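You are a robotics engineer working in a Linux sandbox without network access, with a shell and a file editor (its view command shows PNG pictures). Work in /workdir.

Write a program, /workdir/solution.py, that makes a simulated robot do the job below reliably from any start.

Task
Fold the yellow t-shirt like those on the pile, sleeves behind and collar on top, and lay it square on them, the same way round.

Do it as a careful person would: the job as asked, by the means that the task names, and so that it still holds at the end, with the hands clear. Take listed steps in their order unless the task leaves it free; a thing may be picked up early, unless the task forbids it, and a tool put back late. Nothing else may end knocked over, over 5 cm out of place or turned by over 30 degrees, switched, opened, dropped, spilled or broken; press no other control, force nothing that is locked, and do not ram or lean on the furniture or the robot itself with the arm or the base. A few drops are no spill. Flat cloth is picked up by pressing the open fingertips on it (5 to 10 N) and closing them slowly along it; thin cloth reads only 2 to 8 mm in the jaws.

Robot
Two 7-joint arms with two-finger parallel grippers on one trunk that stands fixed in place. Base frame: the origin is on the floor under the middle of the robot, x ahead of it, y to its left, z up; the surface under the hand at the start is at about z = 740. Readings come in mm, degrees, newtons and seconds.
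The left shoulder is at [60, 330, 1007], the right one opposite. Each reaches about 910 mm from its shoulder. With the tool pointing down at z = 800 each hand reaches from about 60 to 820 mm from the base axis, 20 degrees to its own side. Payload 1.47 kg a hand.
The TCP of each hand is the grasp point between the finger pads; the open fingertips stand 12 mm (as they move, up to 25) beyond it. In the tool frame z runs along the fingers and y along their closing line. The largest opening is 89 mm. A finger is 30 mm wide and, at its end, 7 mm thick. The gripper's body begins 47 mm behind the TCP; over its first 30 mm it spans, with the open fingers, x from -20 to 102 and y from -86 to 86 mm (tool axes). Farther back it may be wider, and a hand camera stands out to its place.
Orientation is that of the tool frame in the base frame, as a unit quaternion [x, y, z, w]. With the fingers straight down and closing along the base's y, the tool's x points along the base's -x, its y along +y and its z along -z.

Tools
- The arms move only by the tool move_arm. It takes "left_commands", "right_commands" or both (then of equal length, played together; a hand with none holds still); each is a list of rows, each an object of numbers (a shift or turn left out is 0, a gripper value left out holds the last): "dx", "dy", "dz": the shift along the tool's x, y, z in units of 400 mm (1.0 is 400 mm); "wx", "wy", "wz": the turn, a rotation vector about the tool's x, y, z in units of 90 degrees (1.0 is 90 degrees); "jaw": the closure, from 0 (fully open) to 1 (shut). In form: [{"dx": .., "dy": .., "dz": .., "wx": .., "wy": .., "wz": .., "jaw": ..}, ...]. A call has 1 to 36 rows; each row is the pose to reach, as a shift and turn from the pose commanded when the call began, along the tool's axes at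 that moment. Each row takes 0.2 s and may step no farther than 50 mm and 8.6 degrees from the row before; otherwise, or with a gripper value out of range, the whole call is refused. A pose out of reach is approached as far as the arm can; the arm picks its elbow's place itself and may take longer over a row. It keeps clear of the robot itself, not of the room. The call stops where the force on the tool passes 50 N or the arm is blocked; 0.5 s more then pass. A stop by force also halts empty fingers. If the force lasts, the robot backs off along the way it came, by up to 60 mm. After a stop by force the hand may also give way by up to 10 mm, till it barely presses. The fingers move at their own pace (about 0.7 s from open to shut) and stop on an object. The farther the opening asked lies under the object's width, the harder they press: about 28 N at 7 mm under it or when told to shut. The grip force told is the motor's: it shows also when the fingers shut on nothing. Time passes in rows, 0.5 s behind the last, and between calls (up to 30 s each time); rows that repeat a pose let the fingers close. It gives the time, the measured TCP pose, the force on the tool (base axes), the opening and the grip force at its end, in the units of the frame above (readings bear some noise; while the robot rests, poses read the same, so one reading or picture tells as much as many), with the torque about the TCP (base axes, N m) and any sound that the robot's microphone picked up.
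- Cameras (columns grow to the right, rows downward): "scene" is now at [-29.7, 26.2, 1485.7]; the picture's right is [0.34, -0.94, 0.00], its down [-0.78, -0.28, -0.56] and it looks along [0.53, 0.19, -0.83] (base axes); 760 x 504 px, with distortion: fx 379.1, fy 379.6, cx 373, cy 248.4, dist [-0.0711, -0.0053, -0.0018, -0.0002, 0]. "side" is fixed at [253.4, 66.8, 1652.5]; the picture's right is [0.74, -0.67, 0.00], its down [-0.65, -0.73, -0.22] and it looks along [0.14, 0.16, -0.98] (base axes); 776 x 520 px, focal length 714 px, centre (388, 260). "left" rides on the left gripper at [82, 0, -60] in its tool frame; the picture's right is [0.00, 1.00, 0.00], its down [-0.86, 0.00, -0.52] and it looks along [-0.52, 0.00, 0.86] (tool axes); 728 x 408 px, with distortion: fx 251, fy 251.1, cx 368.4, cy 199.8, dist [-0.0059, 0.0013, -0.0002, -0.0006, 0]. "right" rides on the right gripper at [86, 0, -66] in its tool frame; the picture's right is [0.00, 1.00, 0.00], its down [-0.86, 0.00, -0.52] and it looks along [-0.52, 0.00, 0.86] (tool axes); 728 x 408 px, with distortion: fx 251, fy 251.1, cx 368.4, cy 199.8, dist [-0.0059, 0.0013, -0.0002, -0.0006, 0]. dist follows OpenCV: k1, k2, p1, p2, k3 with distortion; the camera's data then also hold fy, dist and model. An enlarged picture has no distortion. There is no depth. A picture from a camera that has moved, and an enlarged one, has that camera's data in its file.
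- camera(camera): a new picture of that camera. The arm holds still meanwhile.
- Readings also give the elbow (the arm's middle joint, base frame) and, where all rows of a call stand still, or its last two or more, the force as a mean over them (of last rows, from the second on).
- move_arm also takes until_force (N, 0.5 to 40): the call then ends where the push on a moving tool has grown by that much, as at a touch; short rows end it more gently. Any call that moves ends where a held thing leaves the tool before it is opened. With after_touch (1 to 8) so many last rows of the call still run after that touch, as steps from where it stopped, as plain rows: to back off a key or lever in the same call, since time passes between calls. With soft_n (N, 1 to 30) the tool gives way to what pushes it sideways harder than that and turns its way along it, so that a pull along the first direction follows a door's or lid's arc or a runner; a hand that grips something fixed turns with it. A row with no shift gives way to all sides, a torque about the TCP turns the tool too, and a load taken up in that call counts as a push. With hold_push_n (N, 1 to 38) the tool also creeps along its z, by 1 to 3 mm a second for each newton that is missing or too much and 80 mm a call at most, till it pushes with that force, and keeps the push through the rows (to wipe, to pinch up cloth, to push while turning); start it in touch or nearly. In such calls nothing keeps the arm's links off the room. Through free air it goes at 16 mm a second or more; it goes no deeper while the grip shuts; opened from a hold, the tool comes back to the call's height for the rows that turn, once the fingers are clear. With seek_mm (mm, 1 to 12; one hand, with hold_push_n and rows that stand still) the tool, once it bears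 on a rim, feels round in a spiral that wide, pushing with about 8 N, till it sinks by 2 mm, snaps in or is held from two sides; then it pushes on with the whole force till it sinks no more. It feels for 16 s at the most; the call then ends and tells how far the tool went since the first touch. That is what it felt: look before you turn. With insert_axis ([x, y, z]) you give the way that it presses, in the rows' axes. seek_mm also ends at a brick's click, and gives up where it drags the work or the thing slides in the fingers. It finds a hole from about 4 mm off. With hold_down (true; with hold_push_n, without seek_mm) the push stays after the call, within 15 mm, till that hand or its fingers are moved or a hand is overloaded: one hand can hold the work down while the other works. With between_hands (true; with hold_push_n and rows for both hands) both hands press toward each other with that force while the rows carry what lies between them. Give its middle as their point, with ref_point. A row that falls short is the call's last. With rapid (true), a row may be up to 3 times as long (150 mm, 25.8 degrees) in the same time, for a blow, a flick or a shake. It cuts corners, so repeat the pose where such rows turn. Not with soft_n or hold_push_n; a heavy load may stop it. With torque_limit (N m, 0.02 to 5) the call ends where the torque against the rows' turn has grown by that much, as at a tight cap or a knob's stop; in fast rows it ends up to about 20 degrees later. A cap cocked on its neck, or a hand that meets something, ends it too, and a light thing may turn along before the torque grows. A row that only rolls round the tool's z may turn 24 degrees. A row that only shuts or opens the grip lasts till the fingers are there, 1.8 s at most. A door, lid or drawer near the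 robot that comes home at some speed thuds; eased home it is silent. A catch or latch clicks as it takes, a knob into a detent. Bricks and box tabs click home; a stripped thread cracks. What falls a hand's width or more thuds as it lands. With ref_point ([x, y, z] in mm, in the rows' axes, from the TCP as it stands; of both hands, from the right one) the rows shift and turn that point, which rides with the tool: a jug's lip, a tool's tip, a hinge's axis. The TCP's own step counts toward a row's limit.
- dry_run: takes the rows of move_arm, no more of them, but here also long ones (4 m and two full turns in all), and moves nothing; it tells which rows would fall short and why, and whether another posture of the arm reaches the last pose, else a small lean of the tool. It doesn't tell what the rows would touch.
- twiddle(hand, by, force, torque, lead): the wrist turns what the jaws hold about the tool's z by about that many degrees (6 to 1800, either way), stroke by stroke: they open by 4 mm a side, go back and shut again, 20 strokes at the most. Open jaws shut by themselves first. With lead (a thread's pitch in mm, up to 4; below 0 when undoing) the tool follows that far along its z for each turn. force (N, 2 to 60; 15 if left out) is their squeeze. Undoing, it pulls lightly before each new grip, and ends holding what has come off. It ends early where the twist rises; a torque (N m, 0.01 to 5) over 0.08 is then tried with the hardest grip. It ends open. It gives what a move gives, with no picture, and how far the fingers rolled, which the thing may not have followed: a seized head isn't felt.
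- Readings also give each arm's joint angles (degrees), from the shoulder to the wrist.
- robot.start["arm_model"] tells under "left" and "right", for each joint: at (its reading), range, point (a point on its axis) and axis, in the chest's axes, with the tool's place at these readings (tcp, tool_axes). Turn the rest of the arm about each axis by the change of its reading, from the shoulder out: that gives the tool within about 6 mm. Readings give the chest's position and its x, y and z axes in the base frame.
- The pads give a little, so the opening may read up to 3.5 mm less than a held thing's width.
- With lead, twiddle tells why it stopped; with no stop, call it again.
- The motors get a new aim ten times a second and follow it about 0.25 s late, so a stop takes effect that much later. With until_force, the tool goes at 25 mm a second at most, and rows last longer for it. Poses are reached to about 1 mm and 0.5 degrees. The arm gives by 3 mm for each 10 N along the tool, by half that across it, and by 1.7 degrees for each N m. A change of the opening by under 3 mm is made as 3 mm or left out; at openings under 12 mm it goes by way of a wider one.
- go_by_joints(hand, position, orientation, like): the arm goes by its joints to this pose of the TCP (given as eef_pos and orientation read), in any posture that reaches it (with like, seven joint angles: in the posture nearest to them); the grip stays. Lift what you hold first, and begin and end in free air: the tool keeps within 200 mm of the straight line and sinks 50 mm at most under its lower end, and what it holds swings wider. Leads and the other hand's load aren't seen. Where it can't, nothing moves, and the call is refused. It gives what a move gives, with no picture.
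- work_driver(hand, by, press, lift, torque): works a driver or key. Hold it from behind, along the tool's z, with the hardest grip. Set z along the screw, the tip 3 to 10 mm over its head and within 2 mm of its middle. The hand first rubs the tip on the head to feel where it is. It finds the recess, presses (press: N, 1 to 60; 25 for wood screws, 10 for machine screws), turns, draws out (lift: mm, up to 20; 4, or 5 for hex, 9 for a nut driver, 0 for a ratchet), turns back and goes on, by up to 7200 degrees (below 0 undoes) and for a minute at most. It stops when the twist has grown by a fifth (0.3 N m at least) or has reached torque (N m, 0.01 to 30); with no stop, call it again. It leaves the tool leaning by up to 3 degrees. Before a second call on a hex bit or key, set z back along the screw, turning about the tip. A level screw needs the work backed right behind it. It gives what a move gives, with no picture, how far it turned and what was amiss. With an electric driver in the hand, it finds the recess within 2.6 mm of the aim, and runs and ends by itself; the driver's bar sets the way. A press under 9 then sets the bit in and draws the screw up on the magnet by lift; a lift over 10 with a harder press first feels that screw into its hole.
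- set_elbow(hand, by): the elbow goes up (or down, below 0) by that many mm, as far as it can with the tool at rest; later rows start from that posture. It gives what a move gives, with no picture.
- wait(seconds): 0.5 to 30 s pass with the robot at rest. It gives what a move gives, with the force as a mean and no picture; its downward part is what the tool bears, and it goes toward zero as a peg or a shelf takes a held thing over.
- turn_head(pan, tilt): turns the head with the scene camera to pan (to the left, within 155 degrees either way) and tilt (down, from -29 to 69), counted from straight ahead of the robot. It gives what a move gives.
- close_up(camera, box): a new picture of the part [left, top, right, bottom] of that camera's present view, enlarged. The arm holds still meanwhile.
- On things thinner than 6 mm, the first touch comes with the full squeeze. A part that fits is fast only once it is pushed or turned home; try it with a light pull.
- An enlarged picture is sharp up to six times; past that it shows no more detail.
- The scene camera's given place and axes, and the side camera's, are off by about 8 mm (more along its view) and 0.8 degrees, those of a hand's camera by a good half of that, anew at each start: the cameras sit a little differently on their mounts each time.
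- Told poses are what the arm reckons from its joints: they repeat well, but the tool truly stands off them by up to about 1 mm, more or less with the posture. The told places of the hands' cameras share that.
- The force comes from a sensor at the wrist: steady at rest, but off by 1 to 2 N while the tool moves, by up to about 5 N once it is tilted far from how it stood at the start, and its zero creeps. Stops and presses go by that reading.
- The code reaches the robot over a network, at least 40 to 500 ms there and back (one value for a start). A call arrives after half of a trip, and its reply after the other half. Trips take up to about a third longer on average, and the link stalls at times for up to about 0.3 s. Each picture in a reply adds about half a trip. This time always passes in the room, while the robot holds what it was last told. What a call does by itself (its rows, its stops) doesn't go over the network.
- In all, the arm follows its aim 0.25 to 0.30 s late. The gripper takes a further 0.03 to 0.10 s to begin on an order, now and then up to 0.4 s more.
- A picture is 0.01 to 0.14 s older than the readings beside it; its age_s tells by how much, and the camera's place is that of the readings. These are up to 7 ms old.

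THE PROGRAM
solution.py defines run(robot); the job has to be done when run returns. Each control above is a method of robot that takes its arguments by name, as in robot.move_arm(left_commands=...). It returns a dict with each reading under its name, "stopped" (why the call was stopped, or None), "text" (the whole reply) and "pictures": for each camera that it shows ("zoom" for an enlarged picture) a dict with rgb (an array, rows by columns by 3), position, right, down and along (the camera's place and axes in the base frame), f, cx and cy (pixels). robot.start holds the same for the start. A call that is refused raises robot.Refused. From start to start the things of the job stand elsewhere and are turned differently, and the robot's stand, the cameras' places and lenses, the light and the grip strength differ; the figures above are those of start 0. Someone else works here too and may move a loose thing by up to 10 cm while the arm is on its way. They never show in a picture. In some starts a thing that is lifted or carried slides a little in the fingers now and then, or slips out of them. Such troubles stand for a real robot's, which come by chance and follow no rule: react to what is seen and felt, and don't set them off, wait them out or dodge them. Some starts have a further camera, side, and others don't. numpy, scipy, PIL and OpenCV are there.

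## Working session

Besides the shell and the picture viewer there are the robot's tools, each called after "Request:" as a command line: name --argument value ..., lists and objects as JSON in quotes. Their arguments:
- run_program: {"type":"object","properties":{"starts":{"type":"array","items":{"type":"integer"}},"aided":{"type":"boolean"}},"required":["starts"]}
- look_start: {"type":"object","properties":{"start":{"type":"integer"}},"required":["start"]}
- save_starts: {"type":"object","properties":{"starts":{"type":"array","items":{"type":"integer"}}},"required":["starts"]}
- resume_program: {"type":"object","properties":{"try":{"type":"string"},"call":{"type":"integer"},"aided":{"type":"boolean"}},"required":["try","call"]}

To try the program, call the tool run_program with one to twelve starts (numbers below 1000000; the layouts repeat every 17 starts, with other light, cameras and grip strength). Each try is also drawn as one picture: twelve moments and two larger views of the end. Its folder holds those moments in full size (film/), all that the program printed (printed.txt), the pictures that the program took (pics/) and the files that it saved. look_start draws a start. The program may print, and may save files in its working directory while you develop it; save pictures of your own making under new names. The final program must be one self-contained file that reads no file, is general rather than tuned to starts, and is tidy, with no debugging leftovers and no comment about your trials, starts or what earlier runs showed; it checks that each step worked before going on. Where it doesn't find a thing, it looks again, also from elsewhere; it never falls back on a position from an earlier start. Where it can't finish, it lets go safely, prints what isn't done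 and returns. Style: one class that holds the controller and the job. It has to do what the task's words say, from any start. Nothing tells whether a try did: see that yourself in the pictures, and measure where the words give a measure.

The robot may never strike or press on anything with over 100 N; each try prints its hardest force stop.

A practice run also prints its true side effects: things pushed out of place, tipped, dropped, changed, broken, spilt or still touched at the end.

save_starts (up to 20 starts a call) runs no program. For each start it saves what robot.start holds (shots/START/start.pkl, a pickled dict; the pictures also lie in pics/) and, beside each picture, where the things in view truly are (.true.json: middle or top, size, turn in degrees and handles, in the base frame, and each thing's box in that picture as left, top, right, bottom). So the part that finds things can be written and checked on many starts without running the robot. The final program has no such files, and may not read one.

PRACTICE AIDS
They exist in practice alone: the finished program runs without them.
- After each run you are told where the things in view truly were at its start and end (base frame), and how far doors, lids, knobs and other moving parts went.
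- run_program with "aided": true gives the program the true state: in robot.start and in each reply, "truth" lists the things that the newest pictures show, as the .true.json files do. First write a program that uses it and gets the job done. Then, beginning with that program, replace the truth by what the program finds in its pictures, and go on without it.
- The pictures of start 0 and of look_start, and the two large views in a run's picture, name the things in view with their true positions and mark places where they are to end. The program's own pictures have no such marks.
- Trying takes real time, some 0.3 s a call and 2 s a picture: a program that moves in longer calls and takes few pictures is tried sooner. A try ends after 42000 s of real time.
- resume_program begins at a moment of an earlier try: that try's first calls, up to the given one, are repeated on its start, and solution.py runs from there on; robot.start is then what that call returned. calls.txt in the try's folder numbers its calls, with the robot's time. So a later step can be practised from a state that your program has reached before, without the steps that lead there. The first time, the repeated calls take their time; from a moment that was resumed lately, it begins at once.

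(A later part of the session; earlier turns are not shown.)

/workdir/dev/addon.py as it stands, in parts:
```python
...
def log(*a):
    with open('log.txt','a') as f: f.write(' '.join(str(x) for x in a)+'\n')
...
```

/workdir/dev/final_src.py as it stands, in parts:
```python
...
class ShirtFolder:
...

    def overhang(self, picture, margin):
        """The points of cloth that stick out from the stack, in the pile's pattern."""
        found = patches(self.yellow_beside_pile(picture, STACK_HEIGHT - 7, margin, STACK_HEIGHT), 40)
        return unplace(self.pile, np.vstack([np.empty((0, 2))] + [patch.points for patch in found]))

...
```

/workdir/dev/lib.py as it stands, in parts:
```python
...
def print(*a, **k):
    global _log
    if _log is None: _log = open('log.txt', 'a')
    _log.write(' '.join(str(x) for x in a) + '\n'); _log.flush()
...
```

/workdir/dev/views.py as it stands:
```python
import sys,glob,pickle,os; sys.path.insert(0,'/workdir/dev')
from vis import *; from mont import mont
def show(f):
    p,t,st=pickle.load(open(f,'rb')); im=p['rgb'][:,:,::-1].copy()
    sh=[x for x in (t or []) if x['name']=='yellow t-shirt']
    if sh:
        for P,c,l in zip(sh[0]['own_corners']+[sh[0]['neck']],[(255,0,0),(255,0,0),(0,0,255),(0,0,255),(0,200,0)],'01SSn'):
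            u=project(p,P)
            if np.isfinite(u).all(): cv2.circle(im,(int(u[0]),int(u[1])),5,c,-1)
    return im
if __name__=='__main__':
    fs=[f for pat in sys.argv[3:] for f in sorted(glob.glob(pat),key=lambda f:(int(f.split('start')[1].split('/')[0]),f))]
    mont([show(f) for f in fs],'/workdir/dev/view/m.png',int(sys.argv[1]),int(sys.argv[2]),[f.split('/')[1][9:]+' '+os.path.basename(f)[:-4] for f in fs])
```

View /workdir/dev/view/m.png

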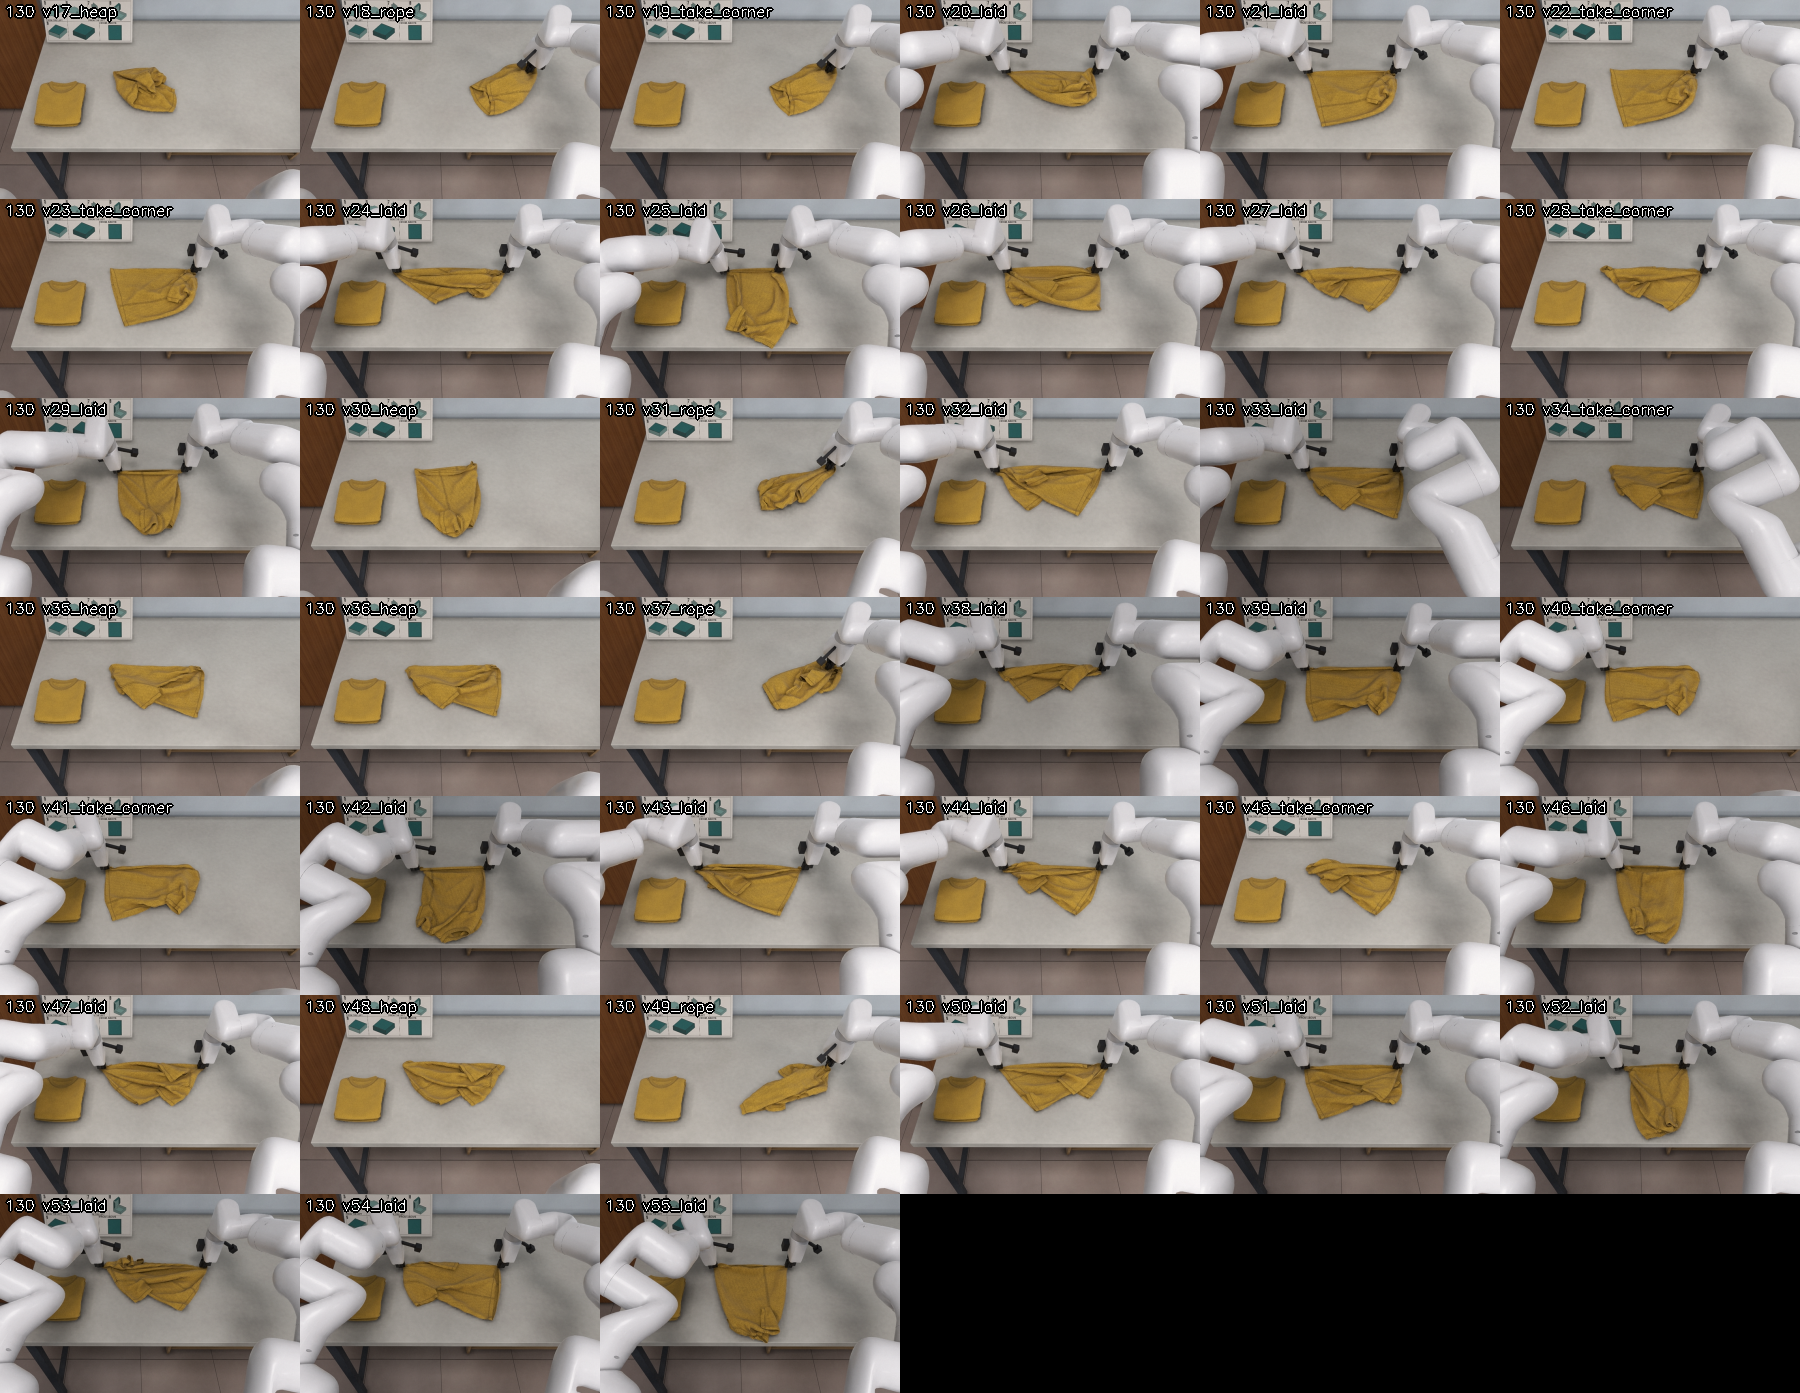

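```bash
cd /workdir; for r in runs/021_* runs/022_*; do echo "$(basename $r) L$(( ${r##*start} % 17 )) $(grep -hE '^   (length|check neck|overhang|TROUBLE)' $r/log.txt | sed 's/   //; s/TROUBLE.*/T/; s/check //; s/overhang/o/' | tr '\n' ' ' | cut -c1-190)"; done; diff dev/final_021.py dev/final_src.py
```

```text
021_start102 L0 length 203 [-91.  93.] aside 10 o 0 0 neck [-8 -1] o 0 0 
021_start103 L1 length 211 [-103.   89.] aside 1 o 0 0 neck [-10   4] o 0 0 
021_start105 L3 length 214 [-109.   88.] aside 10 o 0 0 neck [-12   1] o 200 0 
021_start106 L4 length 212 [-104.   86.] aside 7 o 0 0 neck [-4 -2] o 0 0 
021_start108 L6 length 201 [-100.   85.] aside 6 o 0 0 neck [20 13] o 0 0 
021_start110 L8 length 205 [-103.   83.] aside 1 o 372 372 T length 209 [-98. 100.] aside -12 o 184 184 T T T length 210 [-108.   76.] aside 7 o 0 0 neck [4 1] o 0 0 
021_start111 L9 length 209 [-86.  97.] aside -2 o 0 0 neck [-4  5] o 0 0 
021_start112 L10 length 212 [-99. 109.] aside -4 o 0 0 neck [14 -2] o 160 0 
021_start113 L11 length 199 [-100.   96.] aside -5 o 0 0 neck [ 6 12] o 0 0 
021_start115 L13 length 207 [-90.  93.] aside -1 o 0 0 neck [-10   5] o 0 0 
021_start116 L14 length 203 [-103.   81.] aside -2 o 0 0 neck [ 0 16] o 0 0 
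021_start118 L16 length 209 [-92.  95.] aside -5 o 0 0 neck [10 -6] o 0 0 
022_start119 L0 length 215 [-87.  91.] aside 12 o 0 0 neck [  4 -12] o 0 0 
022_start120 L1 length 209 [-110.   80.] aside 10 T length 218 [-99.  89.] aside 18 T length 221 [-102.   79.] aside -10 T T T T 
022_start121 L2 length 219 [-100.   92.] aside 1 o 0 0 neck [-8 -4] o 0 0 
022_start123 L4 length 215 [-107.   84.] aside 3 o 0 0 neck [ -6 -17] o 0 0 
022_start124 L5 length 215 [-100.   90.] aside 31 T length 221 [-103.   84.] aside -13 o 0 0 neck [-10 -18] o 0 0 
022_start126 L7 length 216 [-99.  91.] aside 17 o 0 0 neck [ 8 -3] o 0 0 
022_start127 L8 length 211 [-90.  93.] aside 1 length 212 [-88.  97.] aside 10 o 1100 712 T T length 214 [-87.  96.] aside 19 o 0 0 neck [16 -7] o 0 0 
022_start129 L10 length 218 [-101.   82.] aside -3 o 0 0 neck [-12  -8] o 0 0 
022_start130 L11 length 212 [-99.  93.] aside 7 o 0 0 neck [20 -4] o 204 204 T T T T T T 
022_start131 L12 length 221 [-89.  95.] aside -17 o 0 0 neck [-28 -18] T length 216 [-100.   96.] aside 10 o 0 0 neck [  2 -14] o 0 0 
022_start133 L14 length 220 [-95.  89.] aside -13 o 120 120 neck [-28 -15] T length 216 [-89.  91.] aside 12 o 0 0 neck [-16 -16] o 0 0 
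022_start135 L16 length 229 [-89. 103.] aside 1 o 0 0 neck [-20 -15] o 72 0 
39c39
< SLEEVE_MIRROR = 113.0  # how far across lie the lines over which sleeves and hem corners are turned
---
> SLEEVE_MIRROR = 111.5  # how far across lie the lines over which sleeves and hem corners are turned
44a45
> COLLAR_ROOM = 10.0  # by which a collar's tips may stand out from the pile
547c548
<                                 for across in (-1, 1) for down in (-margin, PILE_LENGTH + margin)])
---
>                                 for across in (-1, 1) for down in (-COLLAR_ROOM - margin, PILE_LENGTH + margin)])
701,702c702,703
<         grip = self.grip_at(hand, xy, way + 90, -60 * SIDE[hand], tilt=0, slack=90)
<         for gap in (24, 36, 44):
---
>         for gap, deeper in ((24, 0), (36, 8), (44, 18)):
>             grip = self.grip_at(hand, xy - deeper * direction(way), way + 90, -60 * SIDE[hand], tilt=0, slack=90)
763c764,765
<             hem, square = fit_outline(cloth, HEM_OUTLINE, range(72, 223, 6))
---
>             held_by_hem = self.width() < 340 and fit_outline(cloth, SHIRT_OUTLINE, range(150, 211, 6))[1] > 0.66
>             hem, square = fit_outline(cloth, HEM_OUTLINE, range(-30, 31, 6) if held_by_hem else range(72, 223, 6))
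917c919
<         fold, loop = self.collar_end(cloth, pose) + PILE_LENGTH, 65
---
>         fold, loop = self.collar_end(cloth, pose) + PILE_LENGTH, 80
940c942
<             self.want(192 < length < 222 and 165 < np.ptp(np.percentile(across, [0.2, 99.8])) < 219 and abs(aside) < 28,
---
>             self.want(199 < length < 229 and 165 < np.ptp(np.percentile(across, [0.2, 99.8])) < 219 and abs(aside) < 28,
948,952c950,954
<     def over_pile(self, spot, width, z, lean):
<         """A leg that takes both hands over a spot of the pile, with their fingers leaning toward its collar."""
<         left = self.pile[2] + 90
<         return {"step": 32, **self.pair(place(self.pile, spot), width, PILE_HEIGHT + z, left,
<                                         lean=splayed(lean * direction(self.pile[2]), left), side=left)}
---
>     def over_pile(self, target, ahead, width, z, lean):
>         """A leg that takes both hands over the pile, ahead of the pose of the shirt's fold, their fingers leaning ahead."""
>         way, left = direction(target[2]), target[2] + 90
>         return {"step": 32, **self.pair(target[:2] + ahead * way, width, PILE_HEIGHT + z, left,
>                                         lean=splayed(lean * way, left), side=left)}
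966c968,969
<         across, end = -8 - 0.4 * np.clip(aside, -25, 25), 93 + length / 2
---
>         end = 90 + length / 2
>         target = np.r_[place(self.pile, (0, end)), self.pile[2] - 2 - 0.13 * np.clip(aside, -25, 25)]
968c971
<         arrived = self.go(self.over_pile((across, -25), width, hanging + 25, 0), {"rows": 8})
---
>         arrived = self.go(self.over_pile(target, end + 32, width, hanging + 25, 0), {"rows": 8})
971,973c974,976
<         self.go(*(self.over_pile((across, down), width, z, lean) for down, z, lean in
<                   ((-25, hanging - 18, 0), (0.4 * hanging, 0.66 * hanging, 7), (end - 16, 40, 18), (end, 12, 18))))
<         self.park(*self.letting_go(HANDS, dict.fromkeys(HANDS, -16 * direction(self.pile[2]))))
---
>         self.go(*(self.over_pile(target, ahead, width, z, lean) for ahead, z, lean in
>                   ((end + 32, hanging - 18, 0), (0.57 * hanging, 0.66 * hanging, 7), (16, 40, 18), (0, 12, 18))))
>         self.park(*self.letting_go(HANDS, dict.fromkeys(HANDS, -16 * direction(target[2]))))
982c985
<         self.want(len(self.overhang(self.pile_picture(), 10)) * CELL ** 2 < 150, "the shirt sticks out over the pile")
---
>         self.want(len(self.overhang(self.pile_picture(), 12)) * CELL ** 2 < 150, "the shirt sticks out over the pile")
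```

```bash
cd /workdir; python3 dev/placed2.py 6 310 'runs/021_*/v*placed.pkl' 'runs/022_*/v*placed.pkl' | tail -2; cat dev/placed2.py
```

```text
import sys,glob,re,os; sys.path.insert(0,'/workdir/dev')
from t_sleeve import *
def show(f,g,z=795,h=150,k=1.2):
    p,t,st=pickle.load(open(f,'rb')); c=g.pile[:2]-[105,0]
    grid=np.stack(np.meshgrid(c[0]+h-np.arange(2*h*k)/k,c[1]+h-np.arange(2*h*k)/k,indexing='ij'),-1)
    im=resample(p,at_height(grid,z))[:,:,::-1].copy(); px=lambda P:(int((c[1]+h-P[1])*k),int((c[0]+h-P[0])*k))
    cv2.rectangle(im,px((c[0]+110,c[1]+94)),px((c[0]-114,c[1]-94)),(255,0,0),1); return im
if __name__=='__main__':
    ims=[];ls=[]
    for pat in sys.argv[3:]:
        for f in sorted(glob.glob(pat),key=lambda f:(int(f.split('start')[1].split('/')[0]),f)):
            d=os.path.dirname(f); g=job_for(d); ims.append(show(f,g)); ls.append(d.split('start')[1]+' '+os.path.basename(f)[:3])
    mont(ims,'dev/view/m.png',int(sys.argv[1]),int(sys.argv[2]),ls)
```

View /workdir/dev/view/m.png

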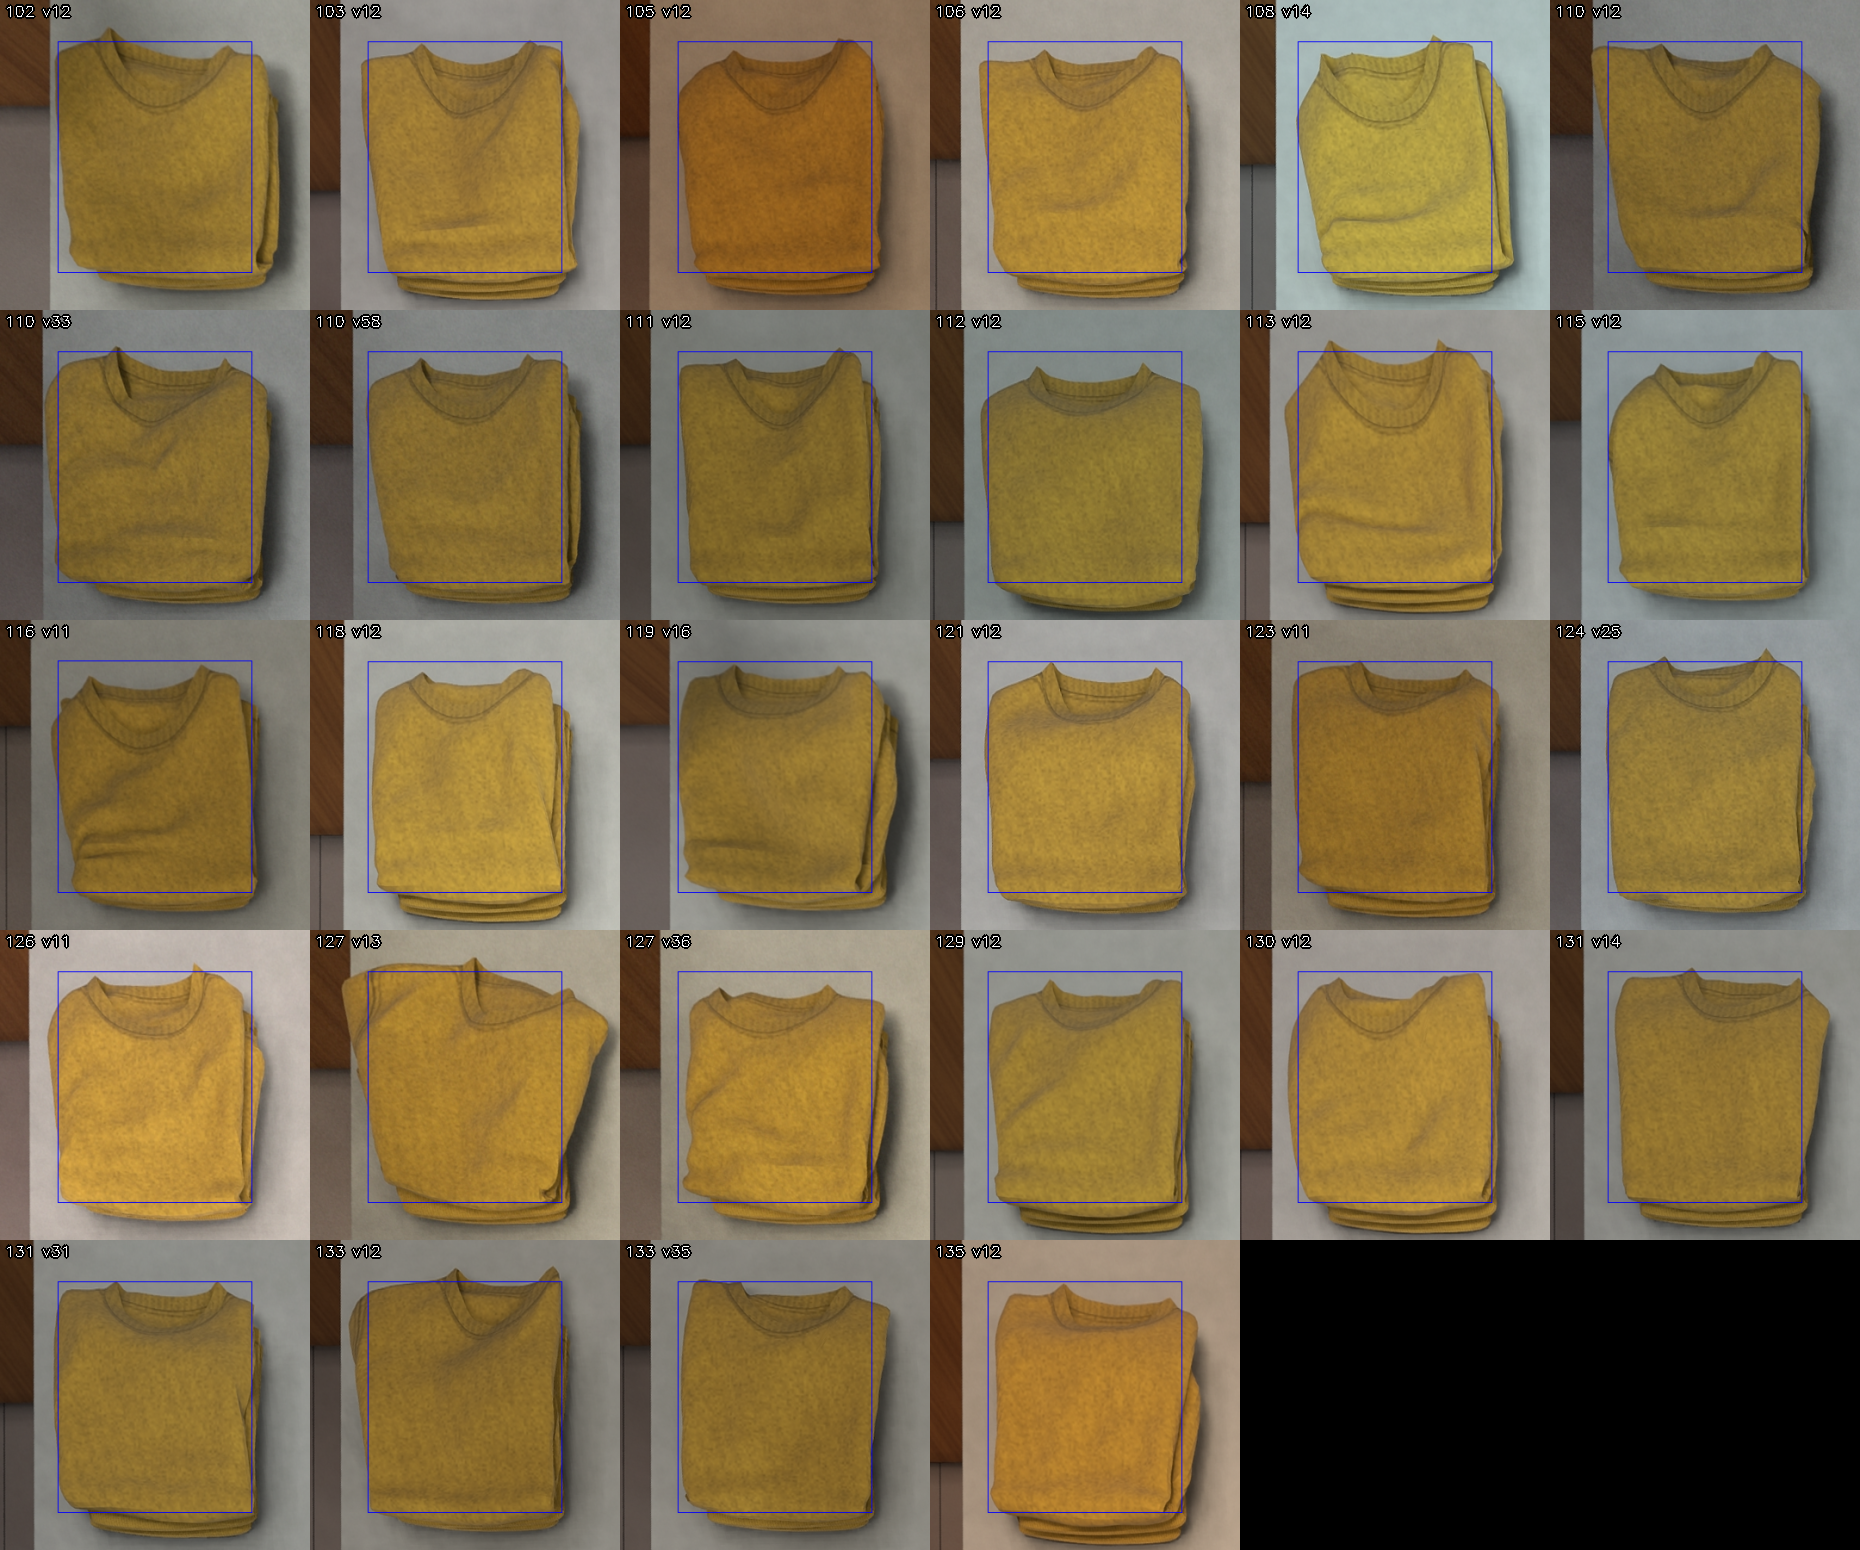

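```bash
cd /workdir; tail -48 runs/022_start130/log.txt | cut -c1-170; ls runs/022_start130/film
```

```text
      r [ 353.5 -322.7  374.6] F [-0.2, 0.8, -0.6] gap 2.1 22.5 q [-55, -44, 32, 117, 22, 102, 64]
#312 hang_and_lay move_arm rows 15 wall 40/14964 t=729.9 stops so far: 1
      l [778.7 115.8  11. ] F [0.2, -0.1, 0.7] gap 2.1 21.8 q [30, 64, -27, 60, 38, 51, -93]
      r [ 778.4 -319.2    8.4] F [-0.4, 0.9, 0.0] gap 2.1 22.2 q [-21, 67, 43, 58, -44, 62, 108]
   view 54 laid
   pile [696.3 267.5  -0.4]
#314 free_hem move_arm rows 4 wall 23/14991 t=731.9 stops so far: 1
      l [777.1 113.4  78.1] F [-0.6, 0.2, -1.4] gap 22.1 0.0 q [30, 57, -27, 59, 35, 57, -90]
#315 pinch move_arm rows 6 wall 24/15015 t=734.0 stops so far: 1
      l [ 505.  -228.3   14. ] F [-0.7, 0.0, -0.1] gap 24.8 0.0 q [74, 62, -28, 64, 6, 53, -107]
#316 pinch move_arm rows 9 wall 30/15046 t=736.5 stops so far: 1
      l [ 509.6 -229.2    6.7] F [-0.4, 0.0, 6.7] gap 2.1 21.7 q [73, 62, -28, 63, 6, 52, -108]
#317 hang_and_lay move_arm rows 9 wall 53/15099 t=740.4 stops so far: 1
      l [352.3  32.2 370.2] F [-0.1, 0.2, -0.3] gap 2.1 21.9 q [94, -14, -41, 100, -9, 91, -36]
      r [ 353.2 -239.9  374. ] F [-0.2, 0.2, -0.6] gap 2.1 21.8 q [-47, -45, 36, 115, 26, 102, 76]
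#318 hang_and_lay move_arm rows 23 wall 27/15126 t=742.8 STOP stopped in row 8 (left hand): the force on the tool changed by as much as was asked; the commanded pose now 
      l [353.   62.2 374.8] F [-0.2, -1.5, -0.7] gap 2.1 22.4 q [92, -20, -39, 103, -12, 92, -36]
      r [ 352.6 -268.8  375.2] F [-0.2, 1.3, -0.6] gap 2.1 21.6 q [-47, -44, 34, 116, 23, 102, 73]
#319 hang_and_lay move_arm rows 15 wall 54/15180 t=746.8 stops so far: 1
      l [777.5  60.4  10.9] F [-0.8, -0.9, -1.0] gap 2.1 21.6 q [36, 66, -32, 59, 48, 49, -93]
      r [ 779.  -264.5    7.2] F [-0.1, 1.4, 0.3] gap 2.1 21.7 q [-16, 68, 42, 58, -42, 61, 111]
   view 55 laid
   pile [696.3 267.5  -0.4]
#321 free_hem move_arm rows 4 wall 35/15220 t=749.8 stops so far: 1
      r [ 777.3 -267.9   80.5] F [-0.2, 0.1, -0.5] gap 22.1 0.0 q [-19, 61, 46, 59, -41, 66, 111]
#322 pinch move_arm rows 8 wall 42/15261 t=752.9 stops so far: 1
      r [ 408.9 -127.7   10.1] F [-0.6, -0.1, 0.2] gap 24.8 0.0 q [-48, 40, 76, 138, -58, 47, 52]
#323 pinch move_arm rows 9 wall 41/15303 t=755.5 stops so far: 1
      r [ 410.2 -126.1    4.5] F [-0.5, -0.8, 6.8] gap 7.1 3.6 q [-46, 40, 74, 138, -59, 46, 53]
#324 pinch wait rows 0 wall 22/15325 t=756.7 stops so far: 1
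#325 hang_and_lay move_arm rows 9 wall 48/15373 t=760.0 stops so far: 1
      l [352.9 101.1 374.9] F [-0.4, -0.7, -0.7] gap 2.1 22.3 q [86, -25, -36, 108, -15, 93, -38]
      r [ 353.5 -305.   372.3] F [-0.2, 0.5, -0.5] gap 0.8 16.8 q [-118, 44, 148, 118, -22, 101, 123]
#326 hang_and_lay move_arm rows 10 wall 20/15393 t=761.8 STOP stopped in row 7 (right hand): the held thing left the tool; the commanded pose is now the measured one stop
      l [353.1 125.7 374.8] F [-0.4, 0.2, -0.9] gap 2.1 21.7 q [85, -28, -35, 109, -16, 95, -38]
      r [ 352.8 -332.1  374.7] F [-0.1, 0.1, -0.3] gap 0.0 11.1 q [-119, 46, 146, 117, -24, 103, 120]
   TROUBLE the shirt slipped out of the fingers
#327 put_down move_arm rows 5 wall 17/15410 t=763.7 stops so far: 1
      r [ 329.7 -620.4  259.1] F [-0.3, 0.0, -0.4] gap 0.0 11.2 q [-117, 83, 128, 116, -64, 119, 28]
#328 put_down go_by_joints rows 0 wall 37/15447 t=767.6 stops so far: 1
      r [ 331.  -619.7  260. ] F [-0.3, -0.2, -0.3] gap 0.0 11.6 q [-45, -16, -2, 124, -1, 72, -26]
#329 put_down move_arm rows 12 wall 45/15492 t=771.5 stops so far: 1
      l [ 677.1 -103.6   34. ] F [-0.8, -0.5, -1.1] gap 2.3 22.4 q [52, 63, -33, 59, 39, 52, -72]
#330 clear_away move_arm rows 10 wall 53/15545 t=775.5 stops so far: 1
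      l [328.3 498.5 261. ] F [0.0, 0.2, -0.5] gap 22.1 0.1 q [31, -51, -44, 135, -33, 87, 21]
      r [ 328.9 -619.8  260.2] F [-0.3, -0.2, -0.4] gap 22.1 0.1 q [-44, -16, -3, 124, -1, 72, -27]
#331 clear_away go_by_joints rows 0 wall 6/15552 t=777.9 stops so far: 1
      l [329.3 500.3 260.3] F [0.0, 0.1, -0.1] gap 22.5 0.0 q [-4, -34, -22, 136, -13, 77, 0]
00_0s.png
01_32s.png
02_59s.png
03_100s.png
04_127s.png
05_185s.png
06_236s.png
07_330s.png
08_414s.png
09_574s.png
10_680s.png
11_778s.png
```

```bash
cd /workdir; grep -n -B14 -A6 "blocked" runs/022_start130/log.txt | cut -c1-190 | head -60
```

```text
402-   view 33 laid
403-   pile [696.5 268.6   0.1]
404-#180 free_hem move_arm rows 4 wall 66/9664 t=407.7
405-      l [777.9  93.1  80.7] F [-0.7, 0.1, -1.2] gap 21.6 0.1 q [6, 55, 18, 61, -10, 50, -70]
406-#181 pinch move_arm rows 7 wall 33/9697 t=409.2 left hand out of reach, approached as far as the arm can: row 4 (row 4: the arm would meet the other arm; short by 26.0 mm and 5.0 degrees
407-      l [ 595.6 -159.8   85.4] F [-3.6, -3.1, 0.4] gap 24.4 0.1 q [51, 45, -8, 78, -14, 41, 34]
408-   NOT THERE pinch
409-#182 take_corner move_arm rows 10 wall 29/9726 t=410.6 left hand out of reach, approached as far as the arm can: row 3 (row 3: the arm would meet the other arm; short by 34.0 mm and 0.0 
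410-      l [ 595.5 -159.5   85.2] F [-1.1, 0.0, -0.3] gap 21.6 0.0 q [51, 45, -8, 78, -14, 42, 34]
411-   NOT THERE take_corner
412-#183 take_corner move_arm rows 11 wall 72/9798 t=413.7 the left wrist leant on something, up to 6 N
413-      l [331.6 500.1 259.3] F [-0.7, -0.2, -0.3] gap 21.6 0.1 q [15, -40, -36, 135, -22, 80, 10]
414-   view 34 take_corner
415-   pile [696.8 267.9  -0.2]
416:#185 pinch move_arm rows 9 wall 59/9865 t=416.4 STOP stopped in row 7 (left hand): the arm was blocked (arm near the other arm); the commanded pose is now the measured one left hand out 
417-      l [496.2 -96.3 116.3] F [-1.7, -0.3, -1.1] gap 24.4 0.2 q [45, 24, 4, 104, -25, 44, 71]
418:   TROUBLE an arm was blocked
419-#186 clear_away move_arm rows 9 wall 41/9906 t=420.3 stops so far: 1
420-      l [330.3 502.  257.9] F [-0.3, -0.3, 0.1] gap 21.6 0.1 q [15, -41, -36, 136, -23, 80, 10]
421-      r [ 329.1 -619.5  258.6] F [0.1, 0.2, -0.3] gap 22.1 0.1 q [-150, 40, 121, 122, -34, 83, 2]
422-#187 clear_away go_by_joints rows 0 wall 11/9917 t=424.6 stops so far: 1
423-      r [ 330.1 -619.6  260.2] F [0.0, 0.1, -0.2] gap 22.1 0.1 q [-44, -16, -2, 124, -1, 72, -27]
424-   view 35 heap
```

```bash
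cd /workdir; for r in runs/020_* runs/021_* runs/022_*; do awk -v r=$(basename $r) '/^   length/{f=1; n=0; next} f&&/pinch (move_arm|wait)/{n++; p=1; s=""; next} f&&p&&/^      [lr]/{for(i=1;i<=NF;i++) if($i=="gap") s=s" "$(i+1); next} f&&/(stack|take_fold) move_arm/{printf "%s%s", (o?" |":r), s; o=1; f=0; p=0} END{print ""}' $r/log.txt; done | paste - - - | column -t -s$'\t'; python3 dev/views.py 4 420 'runs/022_start127/v0[89]*.pkl' 'runs/022_start127/v1[0-3]*.pkl' 'runs/022_start124/v0[6-9]*.pkl' 'runs/022_start124/v10*.pkl'
```

```text
bash: column: command not found
```

View /workdir/dev/view/m.png

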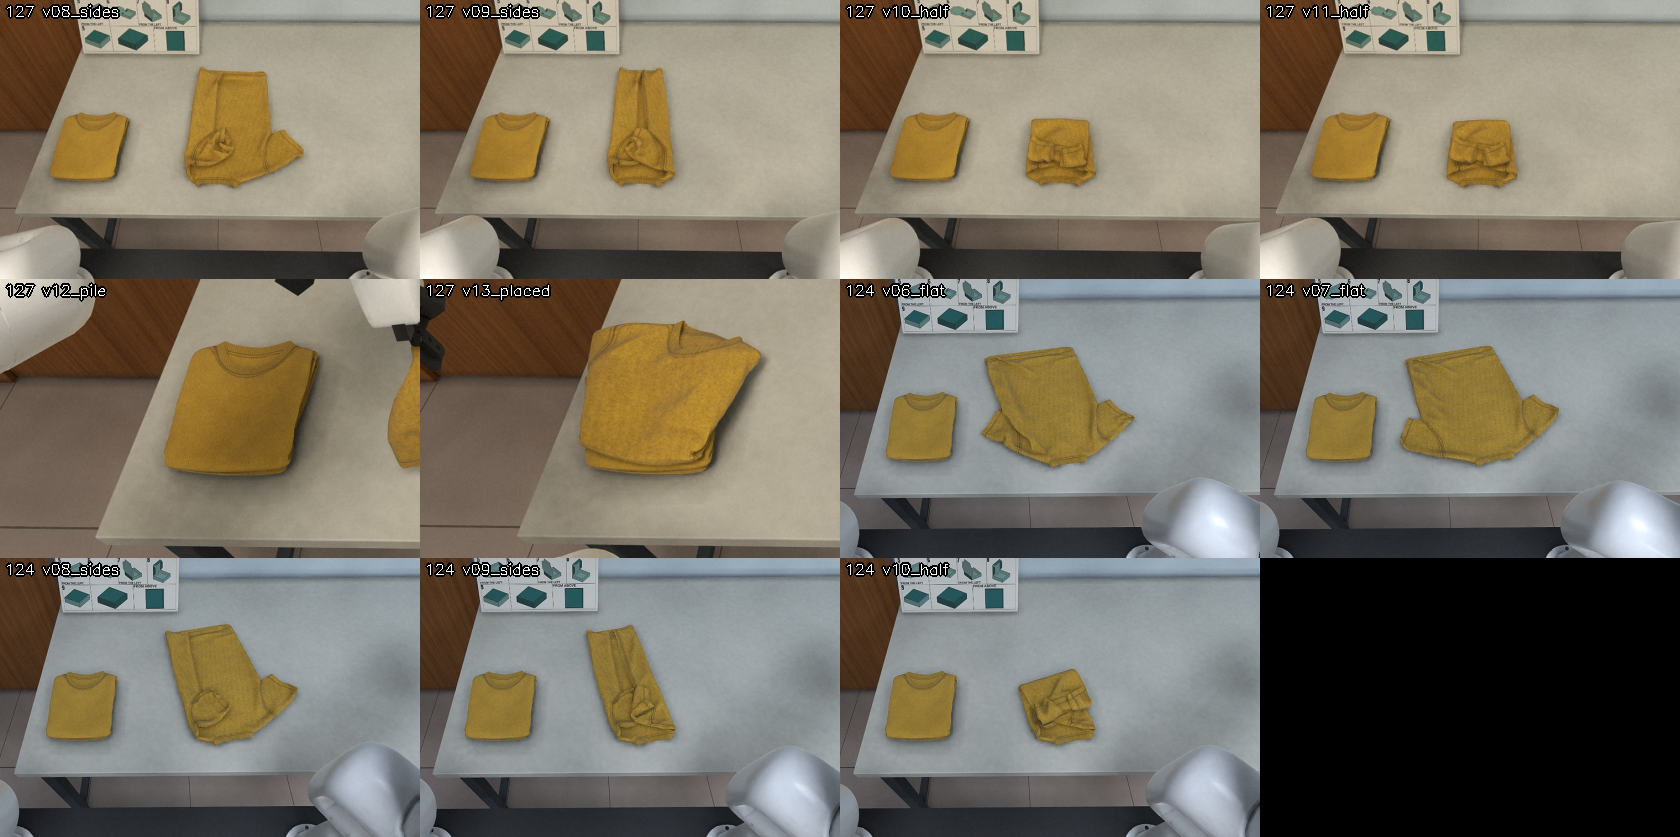

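```bash
cd /workdir; for r in runs/020_* runs/021_* runs/022_*; do awk -v r=$(basename $r) '/^   length/{f=1; n=0; next} f&&/pinch (move_arm|wait)/{n++; p=1; s=""; next} f&&p&&/^      [lr]/{for(i=1;i<=NF;i++) if($i=="gap") s=s" "$(i+1); next} f&&/(stack|take_fold) move_arm/{printf "%s%s", (o?" |":r), s; o=1; f=0; p=0} END{print ""}' $r/log.txt; done | paste - - - ; grep -A42 "view 10 half" runs/022_start127/log.txt | cut -c1-130
```

```text
020_start101 |	020_start85 |	020_start86
020_start87 7.2 7.6	020_start89 8.1 8.4 | 8.4 7.2	020_start90 8.3 7.7
020_start92 8.5 7.2	020_start93 7.2 7.5 | 8.4 7.5	020_start95 8.0 7.1 | 7.1 7.1
020_start96 | |	020_start97 8.4 7.2	020_start99 8.8 7.7
021_start102	021_start103	021_start105 6.4 7.1
021_start106	021_start108 8.4 7.1	021_start110 | 7.9 7.9 | 7.9 7.9
021_start111 6.3 7.5	021_start112 8.5 8.2	021_start113
021_start115 7.2 7.2	021_start116 8.5 8.5	021_start118 7.2 8.5
022_start119 7.1 6.7	022_start120 | |	022_start121 8.4 8.0
022_start123	022_start124 9.6 8.9	022_start126 7.5 7.5
022_start127 2.4 7.6 | |	022_start129 8.5 7.9	022_start130 7.1 7.6
022_start131 |	022_start133 |	022_start135 6.8 6.8
   view 10 half
   pile [545.8 365.8   0.8]
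   length 211 [-90.  93.] aside 1
#59 pinch move_arm rows 8 wall 19/3333 t=118.0
      l [524.3  74.2  26. ] F [0.2, 0.0, 0.2] gap 44.4 0.1 q [1, 33, 25, 105, 0, 52, 113]
      r [521.9 -69.   26.8] F [0.1, 0.0, 0.0] gap 43.6 0.0 q [18, 30, 7, 106, 14, 51, -74]
#60 pinch move_arm rows 12 wall 151/3484 t=121.0
      l [520.1  67.7   6.9] F [0.7, 0.5, 7.1] gap 2.4 26.0 q [2, 35, 25, 107, 0, 48, 113]
      r [519.8 -60.8   7.9] F [0.4, 0.6, 8.3] gap 7.6 20.0 q [18, 33, 7, 106, 14, 49, -74]
#61 take_fold move_arm rows 10 wall 84/3568 t=123.6
      l [328.7 498.7 257.1] F [-0.1, -0.4, -0.3] gap 22.4 0.1 q [-23, -32, -7, 137, -4, 75, -8]
      r [ 326.8 -620.9  255.6] F [0.7, -0.3, -0.2] gap 21.6 0.0 q [-20, -18, -24, 124, -7, 72, -21]
   view 11 half
   pile [545.8 365.6   0.6]
   length 212 [-88.  97.] aside 10
#63 pinch move_arm rows 8 wall 21/3591 t=126.4
      l [513.8  71.5  25.2] F [0.4, -0.1, 0.0] gap 43.6 0.0 q [0, 33, 27, 107, -1, 51, 114]
      r [520.5 -71.4  27.8] F [0.5, -0.1, 0.0] gap 44.4 0.0 q [17, 30, 7, 107, 13, 51, -74]
#64 pinch move_arm rows 12 wall 207/3797 t=129.4
      l [514.   64.    6.9] F [0.0, 1.3, 9.5] gap 6.4 3.4 q [1, 35, 27, 108, -1, 47, 114]
      r [517.1 -64.2   7.1] F [0.4, 0.3, 8.5] gap 6.4 20.5 q [17, 32, 8, 108, 14, 48, -75]
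#65 pinch wait rows 0 wall 68/3866 t=130.5
#66 stack move_arm rows 10 wall 193/4058 t=133.4
      l [357.6  71.2 272.4] F [-0.1, -0.3, -0.1] gap 2.0 25.0 q [0, -25, 30, 128, 23, 72, 110]
      r [363.1 -64.5 272.7] F [0.4, 0.0, -0.4] gap 5.6 17.7 q [21, -20, 13, 126, 14, 69, -60]
   view 12 pile
   pile [546.  365.    0.1]
#68 stack move_arm rows 21 wall 250/4313 t=138.5
      l [581.6 420.  277.5] F [0.0, -1.1, 0.0] gap 2.0 25.3 q [-18, 12, 4, 90, 9, 81, 71]
      r [572.6 283.4 281.5] F [0.4, 0.8, -0.6] gap 5.2 17.6 q [38, 42, 17, 61, -6, 44, -36]
#69 stack move_arm rows 13 wall 178/4491 t=141.9
      l [353.1 432.4  58. ] F [0.4, -0.1, 0.3] gap 2.4 25.2 q [-19, -21, -8, 168, 35, 26, 29]
      r [346.4 297.6  58.8] F [0.7, -0.4, 0.4] gap 5.6 17.9 q [65, 41, 5, 88, -27, 39, 1]
#70 stack move_arm rows 13 wall 58/4549 t=145.1
      l [330.  501.5 259.2] F [-0.1, 0.4, 0.2] gap 22.4 0.1 q [-22, -32, -9, 136, -4, 75, -8]
      r [ 331.5 -620.2  257.4] F [0.5, -0.5, 0.2] gap 21.6 0.1 q [19, -30, -55, 122, -24, 78, -6]
#71 stack go_by_joints rows 0 wall 5/4554 t=147.1
      r [ 330.4 -620.3  259.6] F [0.4, 0.0, -0.4] gap 21.6 0.1 q [-44, -16, -3, 124, -1, 72, -26]
   view 13 placed
   overhang 1100 712
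   TROUBLE the shirt sticks out over the pile
#73 clear_away move_arm rows 5 wall 6/4562 t=149.7
      l [329.6 500.1 259.5] F [0.0, 0.1, 0.0] gap 22.4 0.1 q [-21, -32, -9, 136, -5, 75, -8]
```

```bash
cd /workdir; cat > dev/liftgaps.py <<'EOF'
import sys,glob,re
for run in sorted(sum([glob.glob(a) for a in sys.argv[1:]],[])):
    L=open(run+'/log.txt').read().split('\n'); out=[]
    for i,l in enumerate(L):
        if l.startswith('   view') and l.endswith(' pile'):
            g=[re.search(r'gap (\S+)',x).group(1) for x in L[i-2:i] if 'gap' in x]
            o=[x[12:] for x in L[i:i+32] if x.startswith('   overhang')]
            out.append('/'.join(g)+' o '+','.join(o))
    print(run[5:],' | '.join(out))
EOF
python3 dev/liftgaps.py 'runs/01[89]_*' 'runs/02[012]_*' | paste - - | expand -t 70
```

```text
018_start51 6.5/5.9 o [0, 0, 0, 0] [14  0]                            018_start52 5.9/6.8 o [244, 0, 0, 0] [-20 -11]
018_start53 6.4/6.4 o [0, 0, 0, 0] [ 18 -11]                          018_start55 6.0/7.2 o [0, 0, 0, 0] [-18   3]
018_start57 7.7/7.7 o [0, 0, 0, 0] [20 -8]                            018_start58 
018_start59 6.9/6.9 o [0, 0, 0, 0] [-14  -1]                          018_start61 7.5/6.1 o [0, 0, 0, 0] [20 14]
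018_start62 5.3/6.9 o [84, 0, 0, 0] [-12   9]                         018_start64 6.9/7.1 o [0, 0, 0, 0] [6 3]
018_start65 7.2/6.0 o [0, 0, 0, 0] [-8 -8]                            018_start67 5.7/6.3 o [664, 124, 0, 0] [ 6 10]
019_start68 6.8/6.5 o [0, 0, 0, 0] [16 -1]                            019_start69 7.2/6.5 o [0, 0, 0, 0] [-16   6]
019_start70 6.5/7.6 o [0, 0, 0, 0] [16 -7]                            019_start71 6.2/7.4 o [0, 0, 0, 0] [-14  10]
019_start72 8.0/5.6 o [0, 0, 0, 0] [2 8]                              019_start74 6.5/6.8 o [0, 0, 0, 0] [26 12]
019_start75 6.7/6.4 o [0, 0, 0, 0] [ 8 -3]                            019_start78 7.6/7.3 o [0, 0, 0, 0] [-26  24]
019_start79 6.5/7.1 o [0, 0, 0, 0] [-8  6]                            019_start81 5.5/6.7 o [0, 0, 0, 0] [-14  -1]
019_start82 6.8/6.5 o [0, 0, 0, 0] [-12   7]                          019_start84 5.5/7.2 o [0, 0, 0, 0] [ 6 -7]
020_start101 7.6/7.6 o 1052 0 | 6.8/6.0 o 548 0,0 0                   020_start85 5.6/6.6 o 0 0 | 6.3/7.7 o 76 0,292 0
020_start86 7.3/5.7 o 0 0,0 0                                         020_start87 6.5/6.8 o 0 0,0 0
020_start89 7.5/7.2 o 0 0 | 7.2/6.9 o 0 0,0 0                         020_start90 7.7/6.7 o 0 0,0 0
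020_start92 7.2/6.8 o 0 0,0 0                                         020_start93 6.3/6.9 o 0 0 | 7.2/6.9 o 0 0,264 0
020_start95 7.1/6.7 o 388 0 | 6.3/6.7 o 0 0                           020_start96 6.7/6.4 o 224 0 | 7.3/7.6 o 132 0 | 6.4/7.6 o 0 0,0 0
020_start97 7.2/6.8 o 0 0,0 0                                         020_start99 7.7/6.6 o 0 0,0 0
021_start102 6.8/7.2 o 0 0,0 0                                        021_start103 7.1/6.4 o 0 0,0 0
021_start105 5.6/6.4 o 0 0,200 0                                      021_start106 6.7/6.7 o 0 0,0 0
021_start108 7.1/6.8 o 0 0,0 0                                        021_start110 4.3/7.3 o 372 372 | 7.3/7.3 o 184 184 | 6.9/6.3 o 0 0,0 0
021_start111 6.0/7.2 o 0 0,0 0                                        021_start112 7.1/7.1 o 0 0,160 0
021_start113 7.7/6.5 o 0 0,0 0                                        021_start115 6.8/6.8 o 0 0,0 0
021_start116 6.7/6.7 o 0 0,0 0                                        021_start118 6.5/7.2 o 0 0,0 0
022_start119 6.1/6.3 o 0 0,0 0                                        022_start120 7.0/7.0 o  | 7.0/6.3 o  | 5.9/7.0 o 
022_start121 7.6/7.2 o 0 0,0 0                                        022_start123 6.9/7.1 o 0 0,0 0
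022_start124 8.1/7.0 o 0 0,0 0                                        022_start126 6.4/7.2 o 0 0,0 0
022_start127 2.0/5.6 o 1100 712 | 6.4/7.6 o 0 0,0 0                   022_start129 7.6/6.8 o 0 0,0 0
022_start130 6.3/6.3 o 0 0,204 204                                    022_start131 6.5/6.0 o 0 0 | 6.5/7.6 o 0 0,0 0
022_start133 5.5/6.8 o 120 120 | 6.8/7.2 o 0 0,0 0                    022_start135 6.0/6.4 o 0 0,72 0
```

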